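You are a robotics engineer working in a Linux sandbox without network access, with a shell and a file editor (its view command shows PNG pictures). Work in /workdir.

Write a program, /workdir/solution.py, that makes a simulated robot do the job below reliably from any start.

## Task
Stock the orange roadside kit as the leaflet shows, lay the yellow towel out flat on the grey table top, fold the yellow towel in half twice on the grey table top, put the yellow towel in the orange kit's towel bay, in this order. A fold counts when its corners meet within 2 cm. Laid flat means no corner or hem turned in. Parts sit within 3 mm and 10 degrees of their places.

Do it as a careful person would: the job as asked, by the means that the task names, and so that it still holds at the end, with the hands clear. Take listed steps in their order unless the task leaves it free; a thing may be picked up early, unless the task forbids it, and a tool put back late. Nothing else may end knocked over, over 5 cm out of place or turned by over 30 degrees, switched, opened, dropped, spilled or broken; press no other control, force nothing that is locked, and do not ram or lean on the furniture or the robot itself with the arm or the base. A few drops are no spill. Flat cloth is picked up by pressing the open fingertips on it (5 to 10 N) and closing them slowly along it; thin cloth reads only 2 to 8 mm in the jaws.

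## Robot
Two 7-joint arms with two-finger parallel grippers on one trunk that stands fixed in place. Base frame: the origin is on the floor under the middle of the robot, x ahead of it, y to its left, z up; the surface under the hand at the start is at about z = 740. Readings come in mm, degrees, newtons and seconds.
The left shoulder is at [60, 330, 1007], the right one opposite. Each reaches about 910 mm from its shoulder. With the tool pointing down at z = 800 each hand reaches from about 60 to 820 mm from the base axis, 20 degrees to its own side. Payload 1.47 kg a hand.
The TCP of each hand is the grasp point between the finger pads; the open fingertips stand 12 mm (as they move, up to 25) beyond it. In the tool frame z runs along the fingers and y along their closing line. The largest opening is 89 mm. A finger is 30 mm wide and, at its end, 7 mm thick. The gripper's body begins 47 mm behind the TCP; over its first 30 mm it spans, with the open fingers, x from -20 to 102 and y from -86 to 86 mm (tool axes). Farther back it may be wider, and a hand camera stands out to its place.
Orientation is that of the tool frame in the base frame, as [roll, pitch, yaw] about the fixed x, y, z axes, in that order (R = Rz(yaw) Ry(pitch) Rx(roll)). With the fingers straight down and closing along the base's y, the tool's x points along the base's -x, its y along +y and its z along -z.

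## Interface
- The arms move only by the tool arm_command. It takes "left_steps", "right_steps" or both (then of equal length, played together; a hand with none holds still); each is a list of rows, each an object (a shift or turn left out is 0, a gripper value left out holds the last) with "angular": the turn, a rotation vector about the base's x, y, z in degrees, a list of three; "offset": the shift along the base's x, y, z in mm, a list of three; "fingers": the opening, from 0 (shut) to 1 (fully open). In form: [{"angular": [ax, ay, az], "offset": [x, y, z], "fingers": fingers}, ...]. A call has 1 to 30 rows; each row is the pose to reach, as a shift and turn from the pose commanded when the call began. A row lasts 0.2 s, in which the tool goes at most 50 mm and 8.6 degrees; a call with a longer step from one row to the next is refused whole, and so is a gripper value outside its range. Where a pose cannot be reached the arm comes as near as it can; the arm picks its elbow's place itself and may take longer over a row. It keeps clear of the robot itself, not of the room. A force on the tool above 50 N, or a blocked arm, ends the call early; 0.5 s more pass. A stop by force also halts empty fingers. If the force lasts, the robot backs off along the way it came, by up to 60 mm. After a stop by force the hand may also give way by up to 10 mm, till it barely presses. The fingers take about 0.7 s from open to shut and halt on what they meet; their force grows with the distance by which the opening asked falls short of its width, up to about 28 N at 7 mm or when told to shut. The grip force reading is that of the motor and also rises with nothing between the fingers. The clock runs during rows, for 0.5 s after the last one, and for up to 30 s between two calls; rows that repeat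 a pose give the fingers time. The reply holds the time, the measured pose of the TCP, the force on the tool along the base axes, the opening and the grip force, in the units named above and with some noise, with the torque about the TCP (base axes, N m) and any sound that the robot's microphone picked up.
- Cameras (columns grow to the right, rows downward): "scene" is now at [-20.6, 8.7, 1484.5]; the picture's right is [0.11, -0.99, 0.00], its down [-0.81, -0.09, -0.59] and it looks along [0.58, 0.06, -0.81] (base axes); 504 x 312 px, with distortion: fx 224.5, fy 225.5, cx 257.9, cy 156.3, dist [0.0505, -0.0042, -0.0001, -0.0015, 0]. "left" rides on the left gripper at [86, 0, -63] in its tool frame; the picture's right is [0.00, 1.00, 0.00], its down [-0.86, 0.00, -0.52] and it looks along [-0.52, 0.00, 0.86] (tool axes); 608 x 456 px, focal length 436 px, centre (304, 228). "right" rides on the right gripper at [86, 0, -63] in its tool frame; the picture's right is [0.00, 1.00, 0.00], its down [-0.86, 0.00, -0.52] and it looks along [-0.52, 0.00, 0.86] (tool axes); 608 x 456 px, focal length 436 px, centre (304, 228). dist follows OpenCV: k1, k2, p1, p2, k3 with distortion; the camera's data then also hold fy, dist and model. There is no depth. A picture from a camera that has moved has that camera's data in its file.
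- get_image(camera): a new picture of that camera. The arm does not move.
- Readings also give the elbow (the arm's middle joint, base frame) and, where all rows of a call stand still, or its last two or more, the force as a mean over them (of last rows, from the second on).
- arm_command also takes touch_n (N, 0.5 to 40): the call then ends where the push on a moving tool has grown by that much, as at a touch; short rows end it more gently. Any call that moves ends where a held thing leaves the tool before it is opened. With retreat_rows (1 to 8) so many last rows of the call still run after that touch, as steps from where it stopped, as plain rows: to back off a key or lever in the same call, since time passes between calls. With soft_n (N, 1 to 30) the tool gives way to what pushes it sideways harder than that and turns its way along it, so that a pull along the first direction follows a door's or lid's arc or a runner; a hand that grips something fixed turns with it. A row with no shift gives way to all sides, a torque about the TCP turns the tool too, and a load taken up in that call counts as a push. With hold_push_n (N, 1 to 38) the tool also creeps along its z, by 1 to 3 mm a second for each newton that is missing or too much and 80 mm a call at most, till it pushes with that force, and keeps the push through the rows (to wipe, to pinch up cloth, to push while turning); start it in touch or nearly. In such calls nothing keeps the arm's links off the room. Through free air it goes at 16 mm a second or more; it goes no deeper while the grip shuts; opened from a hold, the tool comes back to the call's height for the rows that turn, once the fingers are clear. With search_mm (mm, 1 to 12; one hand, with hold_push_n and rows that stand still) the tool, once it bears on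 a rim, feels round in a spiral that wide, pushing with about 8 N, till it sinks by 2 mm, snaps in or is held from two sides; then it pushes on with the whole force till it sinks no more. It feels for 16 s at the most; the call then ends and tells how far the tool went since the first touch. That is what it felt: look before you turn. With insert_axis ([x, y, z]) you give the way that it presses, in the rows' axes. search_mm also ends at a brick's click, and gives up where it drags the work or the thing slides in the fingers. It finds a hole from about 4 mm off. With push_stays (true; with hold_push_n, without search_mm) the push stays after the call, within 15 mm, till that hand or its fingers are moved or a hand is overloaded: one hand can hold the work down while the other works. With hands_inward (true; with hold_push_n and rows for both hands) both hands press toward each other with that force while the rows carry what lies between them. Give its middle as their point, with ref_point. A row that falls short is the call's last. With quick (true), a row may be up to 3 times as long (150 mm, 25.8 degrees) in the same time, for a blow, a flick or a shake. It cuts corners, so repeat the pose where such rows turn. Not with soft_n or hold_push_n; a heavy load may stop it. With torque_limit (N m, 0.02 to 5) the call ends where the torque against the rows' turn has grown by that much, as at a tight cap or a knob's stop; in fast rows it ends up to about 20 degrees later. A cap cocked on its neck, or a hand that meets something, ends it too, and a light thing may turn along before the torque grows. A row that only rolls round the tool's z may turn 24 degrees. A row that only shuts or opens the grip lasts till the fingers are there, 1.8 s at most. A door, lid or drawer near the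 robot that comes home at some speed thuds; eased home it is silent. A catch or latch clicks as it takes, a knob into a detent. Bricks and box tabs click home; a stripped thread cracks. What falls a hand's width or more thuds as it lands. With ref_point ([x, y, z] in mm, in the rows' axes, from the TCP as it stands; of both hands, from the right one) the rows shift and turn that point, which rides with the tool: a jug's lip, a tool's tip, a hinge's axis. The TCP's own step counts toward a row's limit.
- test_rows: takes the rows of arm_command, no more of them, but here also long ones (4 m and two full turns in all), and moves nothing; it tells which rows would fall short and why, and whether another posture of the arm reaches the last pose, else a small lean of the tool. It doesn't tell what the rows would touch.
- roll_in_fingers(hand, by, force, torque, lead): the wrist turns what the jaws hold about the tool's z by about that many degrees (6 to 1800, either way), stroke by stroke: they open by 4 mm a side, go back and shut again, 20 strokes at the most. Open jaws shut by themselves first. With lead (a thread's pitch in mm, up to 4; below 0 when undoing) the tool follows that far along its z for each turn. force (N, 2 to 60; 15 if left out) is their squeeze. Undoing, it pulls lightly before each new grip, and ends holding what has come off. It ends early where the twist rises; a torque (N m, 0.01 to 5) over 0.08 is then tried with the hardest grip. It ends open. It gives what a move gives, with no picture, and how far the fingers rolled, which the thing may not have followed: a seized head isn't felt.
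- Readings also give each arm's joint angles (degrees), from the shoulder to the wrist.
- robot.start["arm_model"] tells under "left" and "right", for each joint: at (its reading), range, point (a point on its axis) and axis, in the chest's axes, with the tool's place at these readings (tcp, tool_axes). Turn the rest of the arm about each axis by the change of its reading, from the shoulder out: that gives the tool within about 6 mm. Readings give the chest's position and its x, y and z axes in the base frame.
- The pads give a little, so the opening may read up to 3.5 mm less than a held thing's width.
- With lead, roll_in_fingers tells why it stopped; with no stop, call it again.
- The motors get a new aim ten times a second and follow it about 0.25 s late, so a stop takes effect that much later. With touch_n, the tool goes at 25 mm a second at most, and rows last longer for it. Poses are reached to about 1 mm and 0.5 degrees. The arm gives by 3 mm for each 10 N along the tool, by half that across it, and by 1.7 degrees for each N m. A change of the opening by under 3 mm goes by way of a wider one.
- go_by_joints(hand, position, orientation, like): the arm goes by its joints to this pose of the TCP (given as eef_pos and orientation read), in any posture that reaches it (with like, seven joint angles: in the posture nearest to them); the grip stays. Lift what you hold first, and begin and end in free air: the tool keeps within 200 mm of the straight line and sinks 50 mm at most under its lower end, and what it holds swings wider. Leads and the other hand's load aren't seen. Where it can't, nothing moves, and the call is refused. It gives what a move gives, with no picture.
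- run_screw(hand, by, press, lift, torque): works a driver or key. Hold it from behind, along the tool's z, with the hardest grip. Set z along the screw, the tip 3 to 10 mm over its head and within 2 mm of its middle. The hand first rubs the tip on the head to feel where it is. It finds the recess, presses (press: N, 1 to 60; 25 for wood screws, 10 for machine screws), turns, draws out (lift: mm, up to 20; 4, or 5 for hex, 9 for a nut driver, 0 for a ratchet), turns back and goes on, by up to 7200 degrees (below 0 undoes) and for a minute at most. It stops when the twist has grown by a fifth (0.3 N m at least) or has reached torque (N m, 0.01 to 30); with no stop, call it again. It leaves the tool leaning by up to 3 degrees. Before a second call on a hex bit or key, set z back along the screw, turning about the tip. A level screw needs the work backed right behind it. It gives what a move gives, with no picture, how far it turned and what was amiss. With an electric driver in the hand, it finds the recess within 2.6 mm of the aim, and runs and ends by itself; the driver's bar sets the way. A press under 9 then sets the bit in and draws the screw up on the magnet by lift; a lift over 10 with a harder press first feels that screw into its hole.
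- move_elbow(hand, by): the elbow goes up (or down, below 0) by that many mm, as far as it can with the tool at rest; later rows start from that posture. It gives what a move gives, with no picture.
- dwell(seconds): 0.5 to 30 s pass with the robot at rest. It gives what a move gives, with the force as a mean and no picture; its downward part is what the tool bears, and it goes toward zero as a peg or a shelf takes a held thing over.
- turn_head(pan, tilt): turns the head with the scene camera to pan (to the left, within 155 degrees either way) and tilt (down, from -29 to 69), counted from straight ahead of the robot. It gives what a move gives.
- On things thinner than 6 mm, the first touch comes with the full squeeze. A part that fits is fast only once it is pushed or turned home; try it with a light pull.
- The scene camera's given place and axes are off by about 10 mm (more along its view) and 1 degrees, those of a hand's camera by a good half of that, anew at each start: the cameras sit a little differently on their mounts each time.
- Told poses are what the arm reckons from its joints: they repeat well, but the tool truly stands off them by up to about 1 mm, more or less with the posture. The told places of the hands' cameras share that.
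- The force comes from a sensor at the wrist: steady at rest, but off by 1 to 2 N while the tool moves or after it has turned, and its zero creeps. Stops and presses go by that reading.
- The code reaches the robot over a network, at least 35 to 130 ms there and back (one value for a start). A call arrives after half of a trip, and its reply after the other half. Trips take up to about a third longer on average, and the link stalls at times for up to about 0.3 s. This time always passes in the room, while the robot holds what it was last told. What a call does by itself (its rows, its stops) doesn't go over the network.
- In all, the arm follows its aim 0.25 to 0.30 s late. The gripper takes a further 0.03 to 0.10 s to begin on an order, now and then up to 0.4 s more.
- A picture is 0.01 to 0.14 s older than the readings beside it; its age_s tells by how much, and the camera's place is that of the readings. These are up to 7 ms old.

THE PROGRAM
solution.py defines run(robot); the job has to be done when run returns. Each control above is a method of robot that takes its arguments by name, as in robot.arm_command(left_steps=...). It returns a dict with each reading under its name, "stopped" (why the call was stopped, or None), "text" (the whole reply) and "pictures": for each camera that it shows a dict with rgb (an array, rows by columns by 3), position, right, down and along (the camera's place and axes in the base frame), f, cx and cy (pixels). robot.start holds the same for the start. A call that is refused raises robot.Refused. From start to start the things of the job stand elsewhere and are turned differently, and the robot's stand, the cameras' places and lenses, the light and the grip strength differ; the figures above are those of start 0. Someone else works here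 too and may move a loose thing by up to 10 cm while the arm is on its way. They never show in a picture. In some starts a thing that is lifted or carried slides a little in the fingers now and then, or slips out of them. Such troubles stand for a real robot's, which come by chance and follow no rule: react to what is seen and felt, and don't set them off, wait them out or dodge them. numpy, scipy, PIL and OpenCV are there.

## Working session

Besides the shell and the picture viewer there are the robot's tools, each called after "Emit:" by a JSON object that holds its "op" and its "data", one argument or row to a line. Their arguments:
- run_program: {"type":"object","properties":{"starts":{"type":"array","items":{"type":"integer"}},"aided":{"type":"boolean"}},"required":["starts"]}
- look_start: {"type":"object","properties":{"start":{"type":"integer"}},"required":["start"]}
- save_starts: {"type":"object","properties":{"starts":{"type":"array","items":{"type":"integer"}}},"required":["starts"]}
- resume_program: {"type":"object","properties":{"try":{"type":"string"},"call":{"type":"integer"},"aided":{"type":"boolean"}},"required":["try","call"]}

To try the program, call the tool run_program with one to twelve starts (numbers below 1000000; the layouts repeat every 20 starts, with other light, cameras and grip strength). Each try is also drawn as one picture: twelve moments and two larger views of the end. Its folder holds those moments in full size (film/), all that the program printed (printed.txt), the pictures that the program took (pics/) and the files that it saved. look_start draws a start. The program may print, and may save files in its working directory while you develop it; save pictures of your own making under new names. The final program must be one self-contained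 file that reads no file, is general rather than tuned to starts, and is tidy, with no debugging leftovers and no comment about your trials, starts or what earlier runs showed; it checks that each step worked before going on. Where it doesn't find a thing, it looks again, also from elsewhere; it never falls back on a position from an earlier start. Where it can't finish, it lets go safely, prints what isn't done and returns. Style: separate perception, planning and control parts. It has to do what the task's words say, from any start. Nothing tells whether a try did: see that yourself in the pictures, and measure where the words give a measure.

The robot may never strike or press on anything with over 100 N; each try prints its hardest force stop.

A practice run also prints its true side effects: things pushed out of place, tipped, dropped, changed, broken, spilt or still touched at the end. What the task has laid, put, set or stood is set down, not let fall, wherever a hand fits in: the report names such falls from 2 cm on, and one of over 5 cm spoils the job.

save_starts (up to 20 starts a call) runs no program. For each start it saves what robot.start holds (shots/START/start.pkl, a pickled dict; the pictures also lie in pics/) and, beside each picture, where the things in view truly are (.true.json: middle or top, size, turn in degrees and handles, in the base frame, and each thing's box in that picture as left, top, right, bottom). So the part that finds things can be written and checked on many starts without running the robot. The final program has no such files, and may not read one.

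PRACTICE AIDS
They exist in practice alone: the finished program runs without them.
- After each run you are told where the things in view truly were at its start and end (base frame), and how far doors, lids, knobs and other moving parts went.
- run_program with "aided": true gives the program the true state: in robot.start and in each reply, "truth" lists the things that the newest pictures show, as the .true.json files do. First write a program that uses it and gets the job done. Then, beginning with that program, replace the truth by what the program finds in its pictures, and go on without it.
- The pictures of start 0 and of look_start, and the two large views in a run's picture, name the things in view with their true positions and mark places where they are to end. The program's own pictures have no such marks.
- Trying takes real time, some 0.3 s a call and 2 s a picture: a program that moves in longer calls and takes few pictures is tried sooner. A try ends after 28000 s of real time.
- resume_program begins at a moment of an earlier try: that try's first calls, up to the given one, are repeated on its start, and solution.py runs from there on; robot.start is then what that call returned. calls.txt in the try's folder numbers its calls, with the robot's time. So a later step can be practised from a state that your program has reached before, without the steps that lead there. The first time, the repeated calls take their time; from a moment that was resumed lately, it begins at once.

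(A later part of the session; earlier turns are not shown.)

```bash
cd /workdir && ls -la src dev && wc -l src/*
```

```text
dev:
total 116
drwxr-xr-x 2 agent agent 4096 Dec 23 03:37 .
drwxr-xr-x 8 agent agent 4096 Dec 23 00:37 ..
-rw-r--r-- 1 agent agent 3682 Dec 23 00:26 base0.py
-rw-r--r-- 1 agent agent 2188 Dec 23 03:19 c1.py
-rw-r--r-- 1 agent agent 1813 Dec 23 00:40 cal004.pkl
-rw-r--r-- 1 agent agent 1753 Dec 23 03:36 cl.py
-rw-r--r-- 1 agent agent 1417 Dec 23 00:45 e1.py
-rw-r--r-- 1 agent agent 1448 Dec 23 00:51 e2.py
-rw-r--r-- 1 agent agent 1818 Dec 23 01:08 e3.py
-rw-r--r-- 1 agent agent 2349 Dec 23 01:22 e4.py
-rw-r--r-- 1 agent agent 1976 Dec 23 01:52 e5.py
-rw-r--r-- 1 agent agent 1957 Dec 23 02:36 e6.py
-rw-r--r-- 1 agent agent 1652 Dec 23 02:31 e7.py
-rw-r--r-- 1 agent agent 1299 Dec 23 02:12 e8.py
-rw-r--r-- 1 agent agent 2886 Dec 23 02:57 e9.py
-rw-r--r-- 1 agent agent 9134 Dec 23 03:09 exp.py
-rw-r--r-- 1 agent agent  159 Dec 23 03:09 lg.sh
-rw-r--r-- 1 agent agent 1916 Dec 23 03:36 lib.py
-rw-r--r-- 1 agent agent  171 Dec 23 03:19 mk.sh
-rw-r--r-- 1 agent agent  182 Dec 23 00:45 mkexp.sh
-rw-r--r-- 1 agent agent  910 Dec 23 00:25 mont.py
-rw-r--r-- 1 agent agent 1445 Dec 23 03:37 pv.py
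-rw-r--r-- 1 agent agent  474 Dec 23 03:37 r10.py
-rw-r--r-- 1 agent agent 3411 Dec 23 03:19 spy.py
-rw-r--r-- 1 agent agent  361 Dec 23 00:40 tmpconst.py
-rw-r--r-- 1 agent agent  307 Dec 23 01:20 truth.py
-rw-r--r-- 1 agent agent  416 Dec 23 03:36 tv.py

src:
total 68
drwxr-xr-x 2 agent agent  4096 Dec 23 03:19 .
drwxr-xr-x 8 agent agent  4096 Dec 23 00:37 ..
-rw-r--r-- 1 agent agent  3251 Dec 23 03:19 a_head.py
-rw-r--r-- 1 agent agent  8300 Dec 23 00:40 b_camera.py
-rw-r--r-- 1 agent agent  6412 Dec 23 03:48 d_towelsee.py
-rw-r--r-- 1 agent agent  3385 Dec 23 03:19 e_reach.py
-rw-r--r-- 1 agent agent  5375 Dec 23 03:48 f2_towelplan.py
-rw-r--r-- 1 agent agent  8663 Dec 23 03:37 g_rig.py
-rw-r--r-- 1 agent agent 10752 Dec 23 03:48 i_towel.py
  127 src/a_head.py
  179 src/b_camera.py
  157 src/d_towelsee.py
   86 src/e_reach.py
  113 src/f2_towelplan.py
  174 src/g_rig.py
  203 src/i_towel.py
 1039 total
```

```bash
cd /workdir && cat src/a_head.py src/b_camera.py
```

```text
"""Stock the roadside kit, then spread, fold and stow the towel.

The file has four parts: geometry, perception (pictures to poses), planning
(poses to hand poses, no robot calls) and control (robot calls and the job).
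Lengths are in mm, angles in degrees, forces in N, all in the base frame.
"""
import itertools
import math
from dataclasses import dataclass, field, replace

import cv2
import numpy as np
from scipy import ndimage, optimize
from scipy.spatial.transform import Rotation

TABLE_Z = 740.0
HANDS = ("left", "right")
UP = np.array([0.0, 0.0, 1.0])


# =============================================================================
# Geometry
# =============================================================================

def norm(v):
    return float(np.linalg.norm(v))


def unit(v):
    v = np.asarray(v, float)
    return v / max(norm(v), 1e-9)


def wrap(angle, period=360.0):
    return (angle + period / 2) % period - period / 2


def heading(v):
    return math.degrees(math.atan2(v[1], v[0]))


def along(angle):
    return np.array([math.cos(math.radians(angle)), math.sin(math.radians(angle))])


def across(v):
    return np.array([-v[1], v[0]])


def at_height(xy, z):
    return np.array([xy[0], xy[1], z], float)


def angle_between(a, b):
    return math.degrees(math.acos(np.clip(unit(a) @ unit(b), -1, 1)))


def turn(rotvec):
    return Rotation.from_rotvec(np.array(rotvec, float), degrees=True).as_matrix()


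def rotvec_of(matrix):
    return Rotation.from_matrix(matrix).as_rotvec(degrees=True)


def turn_onto(a, b):
    """The shortest rotation that takes direction a to direction b."""
    axis = np.cross(a, b)
    if norm(axis) < 1e-9:
        axis = np.cross(a, [1.0, 0.3, 0.1])
    return turn(unit(axis) * angle_between(a, b))


@dataclass(frozen=True)
class Box:
    """A level rectangle, and the frame that it spans."""
    centre: np.ndarray
    yaw: float
    size: np.ndarray = (0.0, 0.0)

    @property
    def axes(self):
        return np.array([along(self.yaw), along(self.yaw + 90)])

    @property
    def corners(self):
        return self.apply(np.array([(-1, -1), (1, -1), (1, 1), (-1, 1)]) * self.size / 2)

    def apply(self, points):
        return np.asarray(points, float) @ self.axes + self.centre

    def local(self, points):
        return (np.asarray(points, float)[..., :2] - self.centre) @ self.axes.T


def outside_by(polygon, xy):
    """Distance from a polygon's outline, negative inside."""
    return -cv2.pointPolygonTest(np.float32(polygon), (float(xy[0]), float(xy[1])), True)


@dataclass(frozen=True)
class Pose:
    p: np.ndarray
    R: np.ndarray

    def shifted(self, offset):
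        return Pose(self.p + offset, self.R)

    def raised(self, z):
        return Pose(at_height(self.p, z), self.R)

    def apply(self, points):
        return np.asarray(points, float) @ self.R.T + self.p

    def local(self, points):
        return (np.asarray(points, float) - self.p) @ self.R


def tool_axes(yaw, tilt=0.0):
    """Fingers down with the camera on the side `yaw`; `tilt` swings the fingers to that side."""
    return turn([0, 0, yaw]) @ turn([0, -tilt, 0]) @ np.diag([1.0, -1.0, -1.0])


def tool_yaw(R):
    return math.degrees(math.atan2(R[0, 1], -R[1, 1]))


# =============================================================================
# Perception: cameras
# =============================================================================

class Lens:
    """The error of a camera's mount: a shift and a turn in its own axes."""

    def __init__(self, error=(0.0,) * 6):
        self.error = np.array(error, float)


class View:
    """A picture with the corrected pose of its camera."""

    def __init__(self, picture, lens, on_hand=True):
        self.rgb = np.ascontiguousarray(picture["rgb"], np.uint8)
        self.told = Pose(np.array(picture["position"], float), Rotation.from_matrix(
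            np.column_stack([picture[k] for k in ("right", "down", "along")])).as_matrix())
        self.focal = np.array([picture["f"], picture.get("fy", picture["f"])], float)
        self.centre = np.array([picture["cx"], picture["cy"]], float)
        self.radial = np.array(picture.get("dist", (0.0, 0.0)), float)[:2]
        self.clear = self._not_fingers() if on_hand else np.ones(self.rgb.shape[:2], bool)
        self.correct(lens.error)
        self.light, self.red, self.yellow = self._colours()

    def correct(self, error):
        self.pose = Pose(self.told.apply(error[:3]), self.told.R @ turn(error[3:]))

    def _not_fingers(self):
        """Everything but the dark open fingers in the picture's lower corners."""
        rows, cols = self.rgb.shape[:2]
        dark = cv2.GaussianBlur(self.rgb, (0, 0), 1.5).max(axis=2) < 75
        dark[:int(0.62 * rows)] = False
        dark[:, int(0.3 * cols):int(0.7 * cols)] = False
        labels, _ = ndimage.label(dark)
        fingers = np.isin(labels, np.setdiff1d(labels[-1], 0))
        return cv2.dilate(np.uint8(fingers), np.ones((11, 11), np.uint8)) == 0

    def _colours(self):
        """Log brightness, log(R/G) and log(G/B), the last two counted from the prevailing grey."""
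        r, g, b = np.moveaxis(np.log(cv2.GaussianBlur(np.float32(self.rgb), (0, 0), 0.7) + 8), -1, 0)
        red, yellow = r - g, g - b
        grey = self.clear & (g > 4) & (np.abs(red + 0.05) < 0.35) & (np.abs(yellow + 0.08) < 0.22)
        if grey.any():
            red, yellow = red - np.median(red[grey]), yellow - np.median(yellow[grey])
        return (r + g + b) / 3, red, yellow

    def _bulge(self, xy):
        r2 = np.minimum((xy ** 2).sum(axis=-1, keepdims=True), 4.0)
        return 1 + self.radial[0] * r2 + self.radial[1] * r2 ** 2

    def project(self, points):
        local = self.pose.local(points)
        xy = local[..., :2] / np.maximum(local[..., 2:], 1.0)
        return xy * self._bulge(xy) * self.focal + self.centre

    def rays(self, pixels):
        bent = (np.asarray(pixels, float) - self.centre) / self.focal
        xy = bent
        for _ in range(5 if self.radial.any() else 0):
            xy = bent / self._bulge(xy)
        rays = np.concatenate([xy, np.ones_like(xy[..., :1])], axis=-1) @ self.pose.R.T
        return rays / np.linalg.norm(rays, axis=-1, keepdims=True)

    def on_plane(self, pixels, z):
        rays = self.rays(pixels)
        return self.pose.p + rays * (z - self.pose.p[2]) / np.minimum(rays[..., 2:], -0.02)

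    def shows(self, points, margin=4):
        u, v = np.rint(np.moveaxis(self.project(points), -1, 0)).astype(int)
        rows, cols = self.clear.shape
        inside = (u >= margin) & (u < cols - margin) & (v >= margin) & (v < rows - margin)
        return inside & self.clear[np.clip(v, 0, rows - 1), np.clip(u, 0, cols - 1)]

    def mm_per_pixel(self, point):
        return float(self.pose.local(point)[2] / self.focal[0])


class Plan:
    """A level grid onto which pictures are resampled; columns run along x, rows along y."""

    def __init__(self, centre, half, z, step=1.0):
        self.origin = np.array(centre[:2], float) - half
        self.step, self.z = step, z
        ticks = np.arange(0, 2 * half, step)
        x, y = np.meshgrid(ticks + self.origin[0], ticks + self.origin[1])
        self.points = np.dstack([x, y, np.full_like(x, z)])

    def sample(self, view, image):
        return cv2.remap(image, np.float32(view.project(self.points)), None, cv2.INTER_LINEAR)

    def seen(self, view):
        return view.shows(self.points, 2)

    def to_world(self, cells):
        return np.asarray(cells, float) * self.step + self.origin

    def to_cells(self, xy):
        return (np.asarray(xy, float)[..., :2] - self.origin) / self.step

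    def polygon(self, outline):
        mask = np.zeros(self.points.shape[:2], np.uint8)
        return cv2.fillPoly(mask, [np.int32(np.rint(self.to_cells(outline)))], 1) > 0


def peak_offset(before, peak, after):
    """Where a parabola through three samples has its top, from the middle one."""
    return 0.5 * (before - after) / np.minimum(before - 2 * peak + after, -1e-9)


def track_marks(views, centre, z, reach):
    """Pixels of marks on a level surface in each view: marks x views x 2, NaN where unseen."""
    plan, half = Plan(centre, 300, z, 0.8), 12
    images, usable = [], []
    for view in views:
        image = np.log(plan.sample(view, np.float32(view.rgb)) + 20)
        images.append(cv2.GaussianBlur(image, (0, 0), 1.3) - cv2.GaussianBlur(image, (0, 0), 7))
        usable.append(cv2.erode(np.uint8(plan.seen(view)), np.ones((41, 41), np.uint8)))
    span = half + int(reach / plan.step)
    shared = np.zeros_like(usable[0])
    shared[span:-span, span:-span] = (sum(usable) >= 3)[span:-span, span:-span]
    tracks = []
    for source, source_usable in zip(images, usable):
        marks = cv2.goodFeaturesToTrack(source[..., 0].copy(), 60, 0.002, 14, mask=shared & source_usable, blockSize=9)
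        for u, v in ([] if marks is None else np.int32(marks[:, 0]).tolist()):
            patch = source[v - half:v + half + 1, u - half:u + half + 1]
            track = np.full((len(views), 2), np.nan)
            for k, view in enumerate(views):
                score = cv2.matchTemplate(images[k][v - span:v + span + 1, u - span:u + span + 1], patch,
                                          cv2.TM_CCOEFF_NORMED)
                j, i = np.unravel_index(score.argmax(), score.shape)
                if usable[k][v, u] and score[j, i] > 0.8 and 0 < min(i, j) and max(i, j) < len(score) - 1:
                    cell = (u + i + half - span + peak_offset(*score[j, i - 1:i + 2]),
                            v + j + half - span + peak_offset(*score[j - 1:j + 2, i]))
                    track[k] = view.project(at_height(plan.to_world(cell), z))
            if np.isfinite(track[:, 0]).sum() >= 3:
                tracks.append(track)
                cv2.circle(shared, (u, v), 10, 0, -1)
    return np.array(tracks).reshape(-1, len(views), 2)


def triangulate(views, tracks):
    """The points that the tracks show, and their pixel errors in each view."""
    seen = np.isfinite(tracks[..., 0])
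    pixels = np.nan_to_num(tracks)
    normal, right_side = 0.0, 0.0
    for k, view in enumerate(views):
        rays = view.rays(pixels[:, k])
        off_ray = (np.eye(3) - rays[:, :, None] * rays[:, None, :]) * seen[:, k, None, None]
        normal, right_side = normal + off_ray, right_side + off_ray @ view.pose.p
    points = np.linalg.solve(normal + 1e-9 * np.eye(3), right_side[..., None])[..., 0]
    errors = np.stack([view.project(points) for view in views], axis=1) - pixels
    return points, errors * seen[..., None]


def calibrate(lens, views, centre, z):
    """Fit the mount error so that the views agree on a textured surface at height z."""
    def misfit(error):
        for view in views:
            view.correct(error)
        points, errors = triangulate(views, tracks)
        return np.r_[errors.ravel(), 0.4 * (points[:, 2] - z), error[:3] / 20, error[3:] / 2]

    error = lens.error
    for reach, scales in ((28, (3.0, 1.0)), (8, (1.0, 0.5))):
        tracks = track_marks(views, centre, z, reach)
        if len(tracks) < 12:
            return False
        for scale in scales:
            error = optimize.least_squares(misfit, error, loss="cauchy", f_scale=scale).x
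        misfit(error)
    points, errors = triangulate(views, tracks)
    agreeing = (np.abs(errors).max(axis=(1, 2)) < 1.5) & (np.abs(points[:, 2] - z) < 5)
    if agreeing.sum() < 12:
        return False
    lens.error = error
    return True
```

```bash
cd /workdir && cat src/d_towelsee.py src/e_reach.py src/f2_towelplan.py
```

```text
# =============================================================================
# Perception: the towel
# =============================================================================

CLOTH_Z = TABLE_Z + 2
TOWEL_SIDE = 294.0


@dataclass
class Corner:
    """A corner of an outline: its tip, the directions of its edges and how far they run straight."""
    tip: np.ndarray
    edges: np.ndarray
    runs: np.ndarray
    bluntness: float

    @property
    def angle(self):
        return angle_between(*self.edges)

    @property
    def inward(self):
        return unit(self.edges.sum(axis=0))

    @property
    def merit(self):
        """Above zero for what looks like one of the cloth's own corners, lying flat."""
        return min(self.runs.min(), 80) - 2 * abs(self.angle - 92) - 12 * max(self.bluntness - 2, 0)


@dataclass
class Sheet:
    """The towel as it lies: its outline, whether all of that was seen, and the box that fits its sides."""
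    outline: np.ndarray
    whole: bool
    corners: list
    box: Box

    @property
    def share(self):
        return cv2.contourArea(np.float32(self.outline)) / TOWEL_SIDE ** 2

    @property
    def overhang(self):
        return max(outside_by(self.box.corners, point) for point in self.outline)

    @property
    def gaps(self):
        """How far the cloth stays away from each corner of its box."""
        return np.array([outside_by(self.outline, corner) for corner in self.box.corners])

    def square_corner_at(self, xy, within=24.0):
        return next((corner for corner in self.corners if norm(corner.tip - xy) < within
                     and 68 < corner.angle < 114 and corner.bluntness < 4), None)


def towel_mask(view):
    yellow = (view.yellow > 0.52) & (view.red > -0.05) & (view.red < 0.36) & view.clear
    yellow = cv2.morphologyEx(np.uint8(yellow), cv2.MORPH_CLOSE, np.ones((5, 5), np.uint8))
    return ndimage.binary_fill_holes(yellow)


def resample(outline, step=2.0):
    closed = np.vstack([outline, outline[:1]])
    run = np.r_[0, np.cumsum(np.linalg.norm(np.diff(closed, axis=0), axis=1))]
    ticks = np.arange(0, run[-1], step)
    return np.column_stack([np.interp(ticks, run, closed[:, k]) for k in (0, 1)])


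def fit_line(points):
    """A point on the line through the points, and its direction from first to last."""
    middle = points.mean(axis=0)
    direction = np.linalg.svd(points - middle, full_matrices=False)[2][0]
    return middle, direction * np.sign(direction @ (points[-1] - points[0]) + 1e-9)


def crossing(line, other):
    (p, u), (q, v) = line, other
    return p + u * ((q - p) @ across(v)) / (u @ across(v) + 1e-9)


def outline_corners(outline):
    """The convex corners of an outline that is sampled every 2 mm."""
    count = len(outline)
    back, ahead = np.roll(outline, 9, axis=0) - outline, np.roll(outline, -9, axis=0) - outline
    sharpness = (back * ahead).sum(axis=1) / (np.linalg.norm(back, axis=1) * np.linalg.norm(ahead, axis=1) + 1e-9)
    corners = []
    for i in np.flatnonzero((sharpness == ndimage.maximum_filter1d(sharpness, 15, mode="wrap")) & (sharpness > -0.75)):
        if outside_by(outline, outline[i] + (back[i] + ahead[i]) / 2) > 0:
            continue
        sides = [outline[(i + way * np.arange(3, min(170, count // 2))) % count] for way in (-1, 1)]
        lines = [fit_line(side[:12]) for side in sides]
        runs = []
        for side in sides:
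            length = 6
            while length < len(side):
                chord = across(unit(side[length] - side[0]))
                if np.abs((side[:length] - side[0]) @ chord).max() > 1.2 + 0.05 * length:
                    break
                length += 1
            runs.append(2.0 * (length + 2))
        tip = crossing(*lines)
        bluntness = norm(tip - outline[i])
        corners.append(Corner(tip if bluntness < 4 else outline[i], np.array([line[1] for line in lines]),
                              np.array(runs), bluntness))
    return corners


def fit_box(outline):
    """The box through the middle stretches of an outline's four sides."""
    yaw = wrap(cv2.minAreaRect(np.float32(outline))[2], 90)
    for _ in range(3):
        axes = np.array([along(yaw), along(yaw + 90)])
        local = outline @ axes.T
        size = np.ptp(local, axis=0)
        scaled = 2 * (local - local.min(axis=0)) / size - 1
        limits, slants = np.zeros((2, 2)), []
        for k, (end, sign) in itertools.product((0, 1), enumerate((-1, 1))):
            side = local[(np.abs(scaled[:, 1 - k]) < 0.7) & (sign * scaled[:, k] > 0)]
            if len(side) < 8:
                limits[k, end] = sign * (sign * local[:, k]).max()
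                continue
            limits[k, end] = np.median(side[:, k])
            slants.append(((2 * k - 1) * np.polyfit(side[:, 1 - k], side[:, k], 1)[0], size[1 - k] ** 2))
        box = Box(limits.mean(axis=1) @ axes, yaw, limits[:, 1] - limits[:, 0])
        if slants:
            slopes, weights = zip(*slants)
            yaw += float(np.clip(math.degrees(np.average(slopes, weights=weights)), -3, 3))
    return box


def find_towel(view, z=CLOTH_Z):
    contours, _ = cv2.findContours(np.uint8(towel_mask(view)), cv2.RETR_EXTERNAL, cv2.CHAIN_APPROX_NONE)
    if not contours:
        return None
    pixels = ndimage.gaussian_filter1d(np.float64(max(contours, key=cv2.contourArea)[:, 0]), 1.0, axis=0, mode="wrap")
    outline = resample(view.on_plane(pixels, z)[:, :2])
    if len(outline) < 100 or cv2.contourArea(np.float32(outline)) < 3000:
        return None
    margin = cv2.erode(np.uint8(view.clear), np.ones((7, 7), np.uint8), borderValue=0)
    whole = bool(margin[tuple(np.int32(pixels).T[::-1])].all())
    corners = [corner for corner in outline_corners(outline)
               if view.shows([at_height(corner.tip + 12 * along(way), z) for way in range(0, 360, 45)]).all()]
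    return Sheet(outline, whole, corners, fit_box(outline))


def lies_flat(sheet):
    return (sheet.share > 0.93 and sheet.box.size.min() > TOWEL_SIDE - 10
            and all(sheet.square_corner_at(xy) for xy in sheet.box.corners))


def lies_folded(sheet, folds):
    """A ply that is short on one side sticks out on the other, so a tight outline means that the corners meet."""
    excess = sheet.box.size - TOWEL_SIDE / np.array([2, folds])
    return -12 < excess.min() and excess.max() < 7 and sheet.overhang < 9 and sheet.gaps.max() < 14


# =============================================================================
# Planning: reach
# =============================================================================

FULL_OPENING = 89.0
SIDE = {"left": 1.0, "right": -1.0}
OTHER = {"left": "right", "right": "left"}
SHOULDER = {hand: np.array([60.0, 330.0 * side, 1007.0]) for hand, side in SIDE.items()}
UPPER_ARM, FOREARM, FOREARM_DROOP = 297.7, 351.2, 12.75
WRIST_BEHIND, WRIST_ASIDE = 247.0, 76.0
CAMERA_PLACE = np.array([86.0, 0.0, -63.0])
CAMERA_SIGHT = unit([-0.517, 0.0, 0.856])


def tip_length(opening):
    """How far the fingertips stand beyond the TCP."""
    return float(np.interp(opening, (0, 34, 52, 70, 85, 89), (25.6, 25.0, 23.0, 19.2, 13.7, 12.0)))


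def azimuth(hand, p):
    return heading(np.asarray(p)[:2] - SHOULDER[hand][:2])


@dataclass
class Posture:
    """An elbow-up arm: how much farther it could stretch, and how far its wrist is bent."""
    elbow: np.ndarray
    wrist: np.ndarray
    slack: float
    bend: float

    @property
    def span(self):
        return UPPER_ARM + FOREARM - self.slack


def posture(hand, pose):
    shoulder, pointing = SHOULDER[hand], pose.R[:, 2]
    flange = pose.p - WRIST_BEHIND * pointing
    outward = at_height(along(azimuth(hand, flange)), 0)
    aside = natural = unit(np.cross(pointing, np.cross(UP, outward)))
    for _ in range(4):
        wrist = flange - WRIST_ASIDE * aside
        span = norm(wrist - shoulder)
        cosine = (span ** 2 + FOREARM ** 2 - UPPER_ARM ** 2) / (2 * span * FOREARM)
        slope = math.degrees(math.asin((wrist - shoulder)[2] / span) - math.acos(np.clip(cosine, -1, 1)))
        outward = at_height(along(azimuth(hand, wrist)), 0)
        forearm = along(slope - FOREARM_DROOP) @ [outward, UP]
        sideways = forearm - pointing * (forearm @ pointing)
        way = 1.0 if sideways @ natural > -0.3 * norm(sideways) else -1.0
        aside = unit(way * sideways + 0.1 * natural)
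    elbow = wrist - FOREARM * (along(slope) @ [outward, UP])
    return Posture(elbow, wrist, UPPER_ARM + FOREARM - span, way * angle_between(forearm, pointing))


def easy_joints(hand, pose):
    """Rough joint angles of the elbow-up posture for a pose."""
    arm = posture(hand, pose)
    swing = azimuth(hand, arm.wrist)
    upper = arm.elbow - SHOULDER[hand]
    lean = math.degrees(math.atan2(upper[:2] @ along(swing), upper[2]))
    return [-SIDE[hand] * swing, lean - 10, 0.0, angle_between(upper, arm.wrist - arm.elbow) + 23, 0.0,
            arm.bend, SIDE[hand] * wrap(tool_yaw(pose.R) - swing)]


def leaned(hand, pose, slack=25.0):
    """The pose with the fingers swung outward just as far as the arm's length asks."""
    axis = np.cross(at_height(along(azimuth(hand, pose.p)), 0), UP)
    for lean in range(0, 65, 4):
        trial = Pose(pose.p, turn(axis * lean) @ pose.R)
        if posture(hand, trial).slack > slack:
            break
    return trial


def viewing(point, yaw, tilt, distance):
    """The tool pose whose camera has the point in the middle of its picture."""
    axes = tool_axes(yaw, tilt)
    return Pose(np.asarray(point, float) - axes @ (CAMERA_SIGHT * distance + CAMERA_PLACE), axes)


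def easy_yaw(hand, xy, yaw, limit=160.0):
    """The yaw, or the opposite one if the wrist cannot roll that far."""
    return yaw if abs(wrap(yaw - azimuth(hand, xy))) < limit else wrap(yaw + 180)


# =============================================================================
# Planning: the towel
# =============================================================================

@dataclass(frozen=True)
class Pinch:
    """The openings through which the pressed fingertips gather cloth, and the widths of a good grip."""
    openings: tuple
    widths: tuple
    push: float = 10.0


@dataclass(frozen=True)
class Grip:
    """Where a hand pinches, and how much that place looks like a single corner."""
    spot: np.ndarray
    yaw: float
    merit: float = 0.0


CORNER_PINCH = Pinch((52, 39, 26, 13), (1.3, 18.0))
HEM_PINCH = Pinch((50, 37, 25, 12), (1.4, 3.6))
STRIP_PINCH = Pinch((84, 63, 42), (3.2, 6.2))
CREASE_SCOOP = Pinch((80, 60, 42, 28), (3.2, 18.0))
ONE_LAYER = 3.6

# A stroke is a list of (way along the table, height of the TCP above it, lean of the wrist along the way).
HANG = ((-150, 335, 0),)
LAY = ((-150, 290, 0), (-120, 258, 0), (-70, 238, 0), (40, 115, 0), (100, 50, 0))
FIRST_FOLD = ((-120, 170, 0), (-95, 140, 0), (-40, 122, 0), (65, 33, 35))
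SECOND_FOLD = ((-100, 155, 0), (-90, 138, 0), (-5, 113, 0), (40, 92, 0), (105, 36, 25))
STOW = ((-170, 60, 30), (-60, 60, 30), (48, 40, 30))


def stroke(grips, origin, way, points):
    """Hand poses for a stroke; the grips give each hand's offset from the line, and its yaw."""
    return {hand: [leaned(hand, Pose(at_height(origin + grip.spot + along(way) * run, TABLE_Z + height),
                                     turn(at_height(along(way + 90) * lean, 0)) @ tool_axes(grip.yaw)))
                   for run, height, lean in points]
            for hand, grip in grips.items()}


def abreast(grips, span):
    return {hand: replace(grip, spot=np.array([0.0, SIDE[hand] * span / 2])) for hand, grip in grips.items()}


def in_frame(grips, box):
    return {hand: Grip(box.local(grip.spot), grip.yaw - box.yaw) for hand, grip in grips.items()}


def lay_way(sheet, right, left):
    """The way to lay a towel held at two points so that the side now on top stays on top."""
    return 0.0 if (sheet.outline.mean(axis=0) - right[:2]) @ across(left[:2] - right[:2]) > 0 else 180.0


def can_pinch(hand, grip, bench):
    pose = Pose(at_height(grip.spot, TABLE_Z + 25), tool_axes(grip.yaw))
    floors = [bench.floor(xy) for xy in Box(grip.spot, grip.yaw, np.array([36.0, 72.0])).corners]
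    return posture(hand, pose).slack > 6 and np.ptp(floors) < 1 and bench.clearance(hand, pose, 52) > 5


def corner_grips(hand, sheet, bench, anchor=None):
    """The corners that a hand can pinch, each with its grip; `anchor` is where the other hand holds on."""
    for corner in sheet.corners:
        spot, merit = corner.tip + corner.inward * 39, corner.merit
        if anchor is not None and norm(corner.tip - anchor) > 325:
            hem = corner.edges[np.argmax(corner.runs)]
            spot, merit = spot + hem * min(corner.runs.max(), 70), min(merit, 20)
        for yaw in sorted((heading(corner.inward) + side for side in (90, -90)),
                          key=lambda yaw: abs(wrap(yaw - 30 * SIDE[hand]))):
            grip = Grip(spot, yaw, merit)
            roomy = anchor is None or min(norm(spot - anchor), norm(spot + 70 * along(yaw) - anchor)) > 150
            if roomy and yaw == easy_yaw(hand, spot, yaw) and can_pinch(hand, grip, bench):
                yield corner, grip
                break


def hem_grips(sheet, bench):
    """Grips at both ends of a hem that lies straight and free and runs from hand to hand."""
    choices = []
    for right, left in itertools.permutations([corner for corner in sheet.corners if corner.merit > 5], 2):
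        hem = left.tip - right.tip
        body = across(unit(hem)) * (1 if lay_way(sheet, right.tip, left.tip) == 0 else -1)
        straight = max(abs(outside_by(sheet.outline, right.tip + hem * t)) for t in np.linspace(0, 1, 9)) < 25
        square = min(right.inward @ unit(body + unit(hem)), left.inward @ unit(body - unit(hem))) > 0.9
        if not (straight and square and 262 < norm(hem) < 304 and abs(wrap(heading(hem) - 90)) < 50):
            continue
        grips = {}
        for hand, corner in (("left", left), ("right", right)):
            side = along(heading(corner.inward) + 45 * np.sign(across(corner.inward) @ body))
            spot = corner.tip + side * 36 + across(side) * 18 * np.sign(across(side) @ corner.inward)
            grips[hand] = Grip(spot, 90 * SIDE[hand] + wrap(heading(side), 180), corner.merit)
        if all(can_pinch(hand, grip, bench) and grip.yaw == easy_yaw(hand, grip.spot, grip.yaw, 170)
               for hand, grip in grips.items()):
            choices.append(grips)
    return max(choices, key=lambda grips: min(grip.merit for grip in grips.values()), default=None)


def first_fold_grips(box):
    return {hand: Grip(box.apply([0, SIDE[hand] * (box.size[1] / 2 - 16)]), box.yaw + 90 * SIDE[hand]) for hand in HANDS}


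def second_fold_grips(box):
    """Left on the crease and right on the hems, as near together as the backs of the hands allow."""
    near = 16 - box.size[0] / 2
    return {"left": Grip(box.apply([near + 125, 0]), box.yaw), "right": Grip(box.apply([near, 0]), box.yaw + 180)}


def scoop_grip(box):
    """One finger on the folded towel, the other on the table beyond its crease."""
    return {"left": Grip(box.apply([0, box.size[1] / 2 - 22]), box.yaw)}
```

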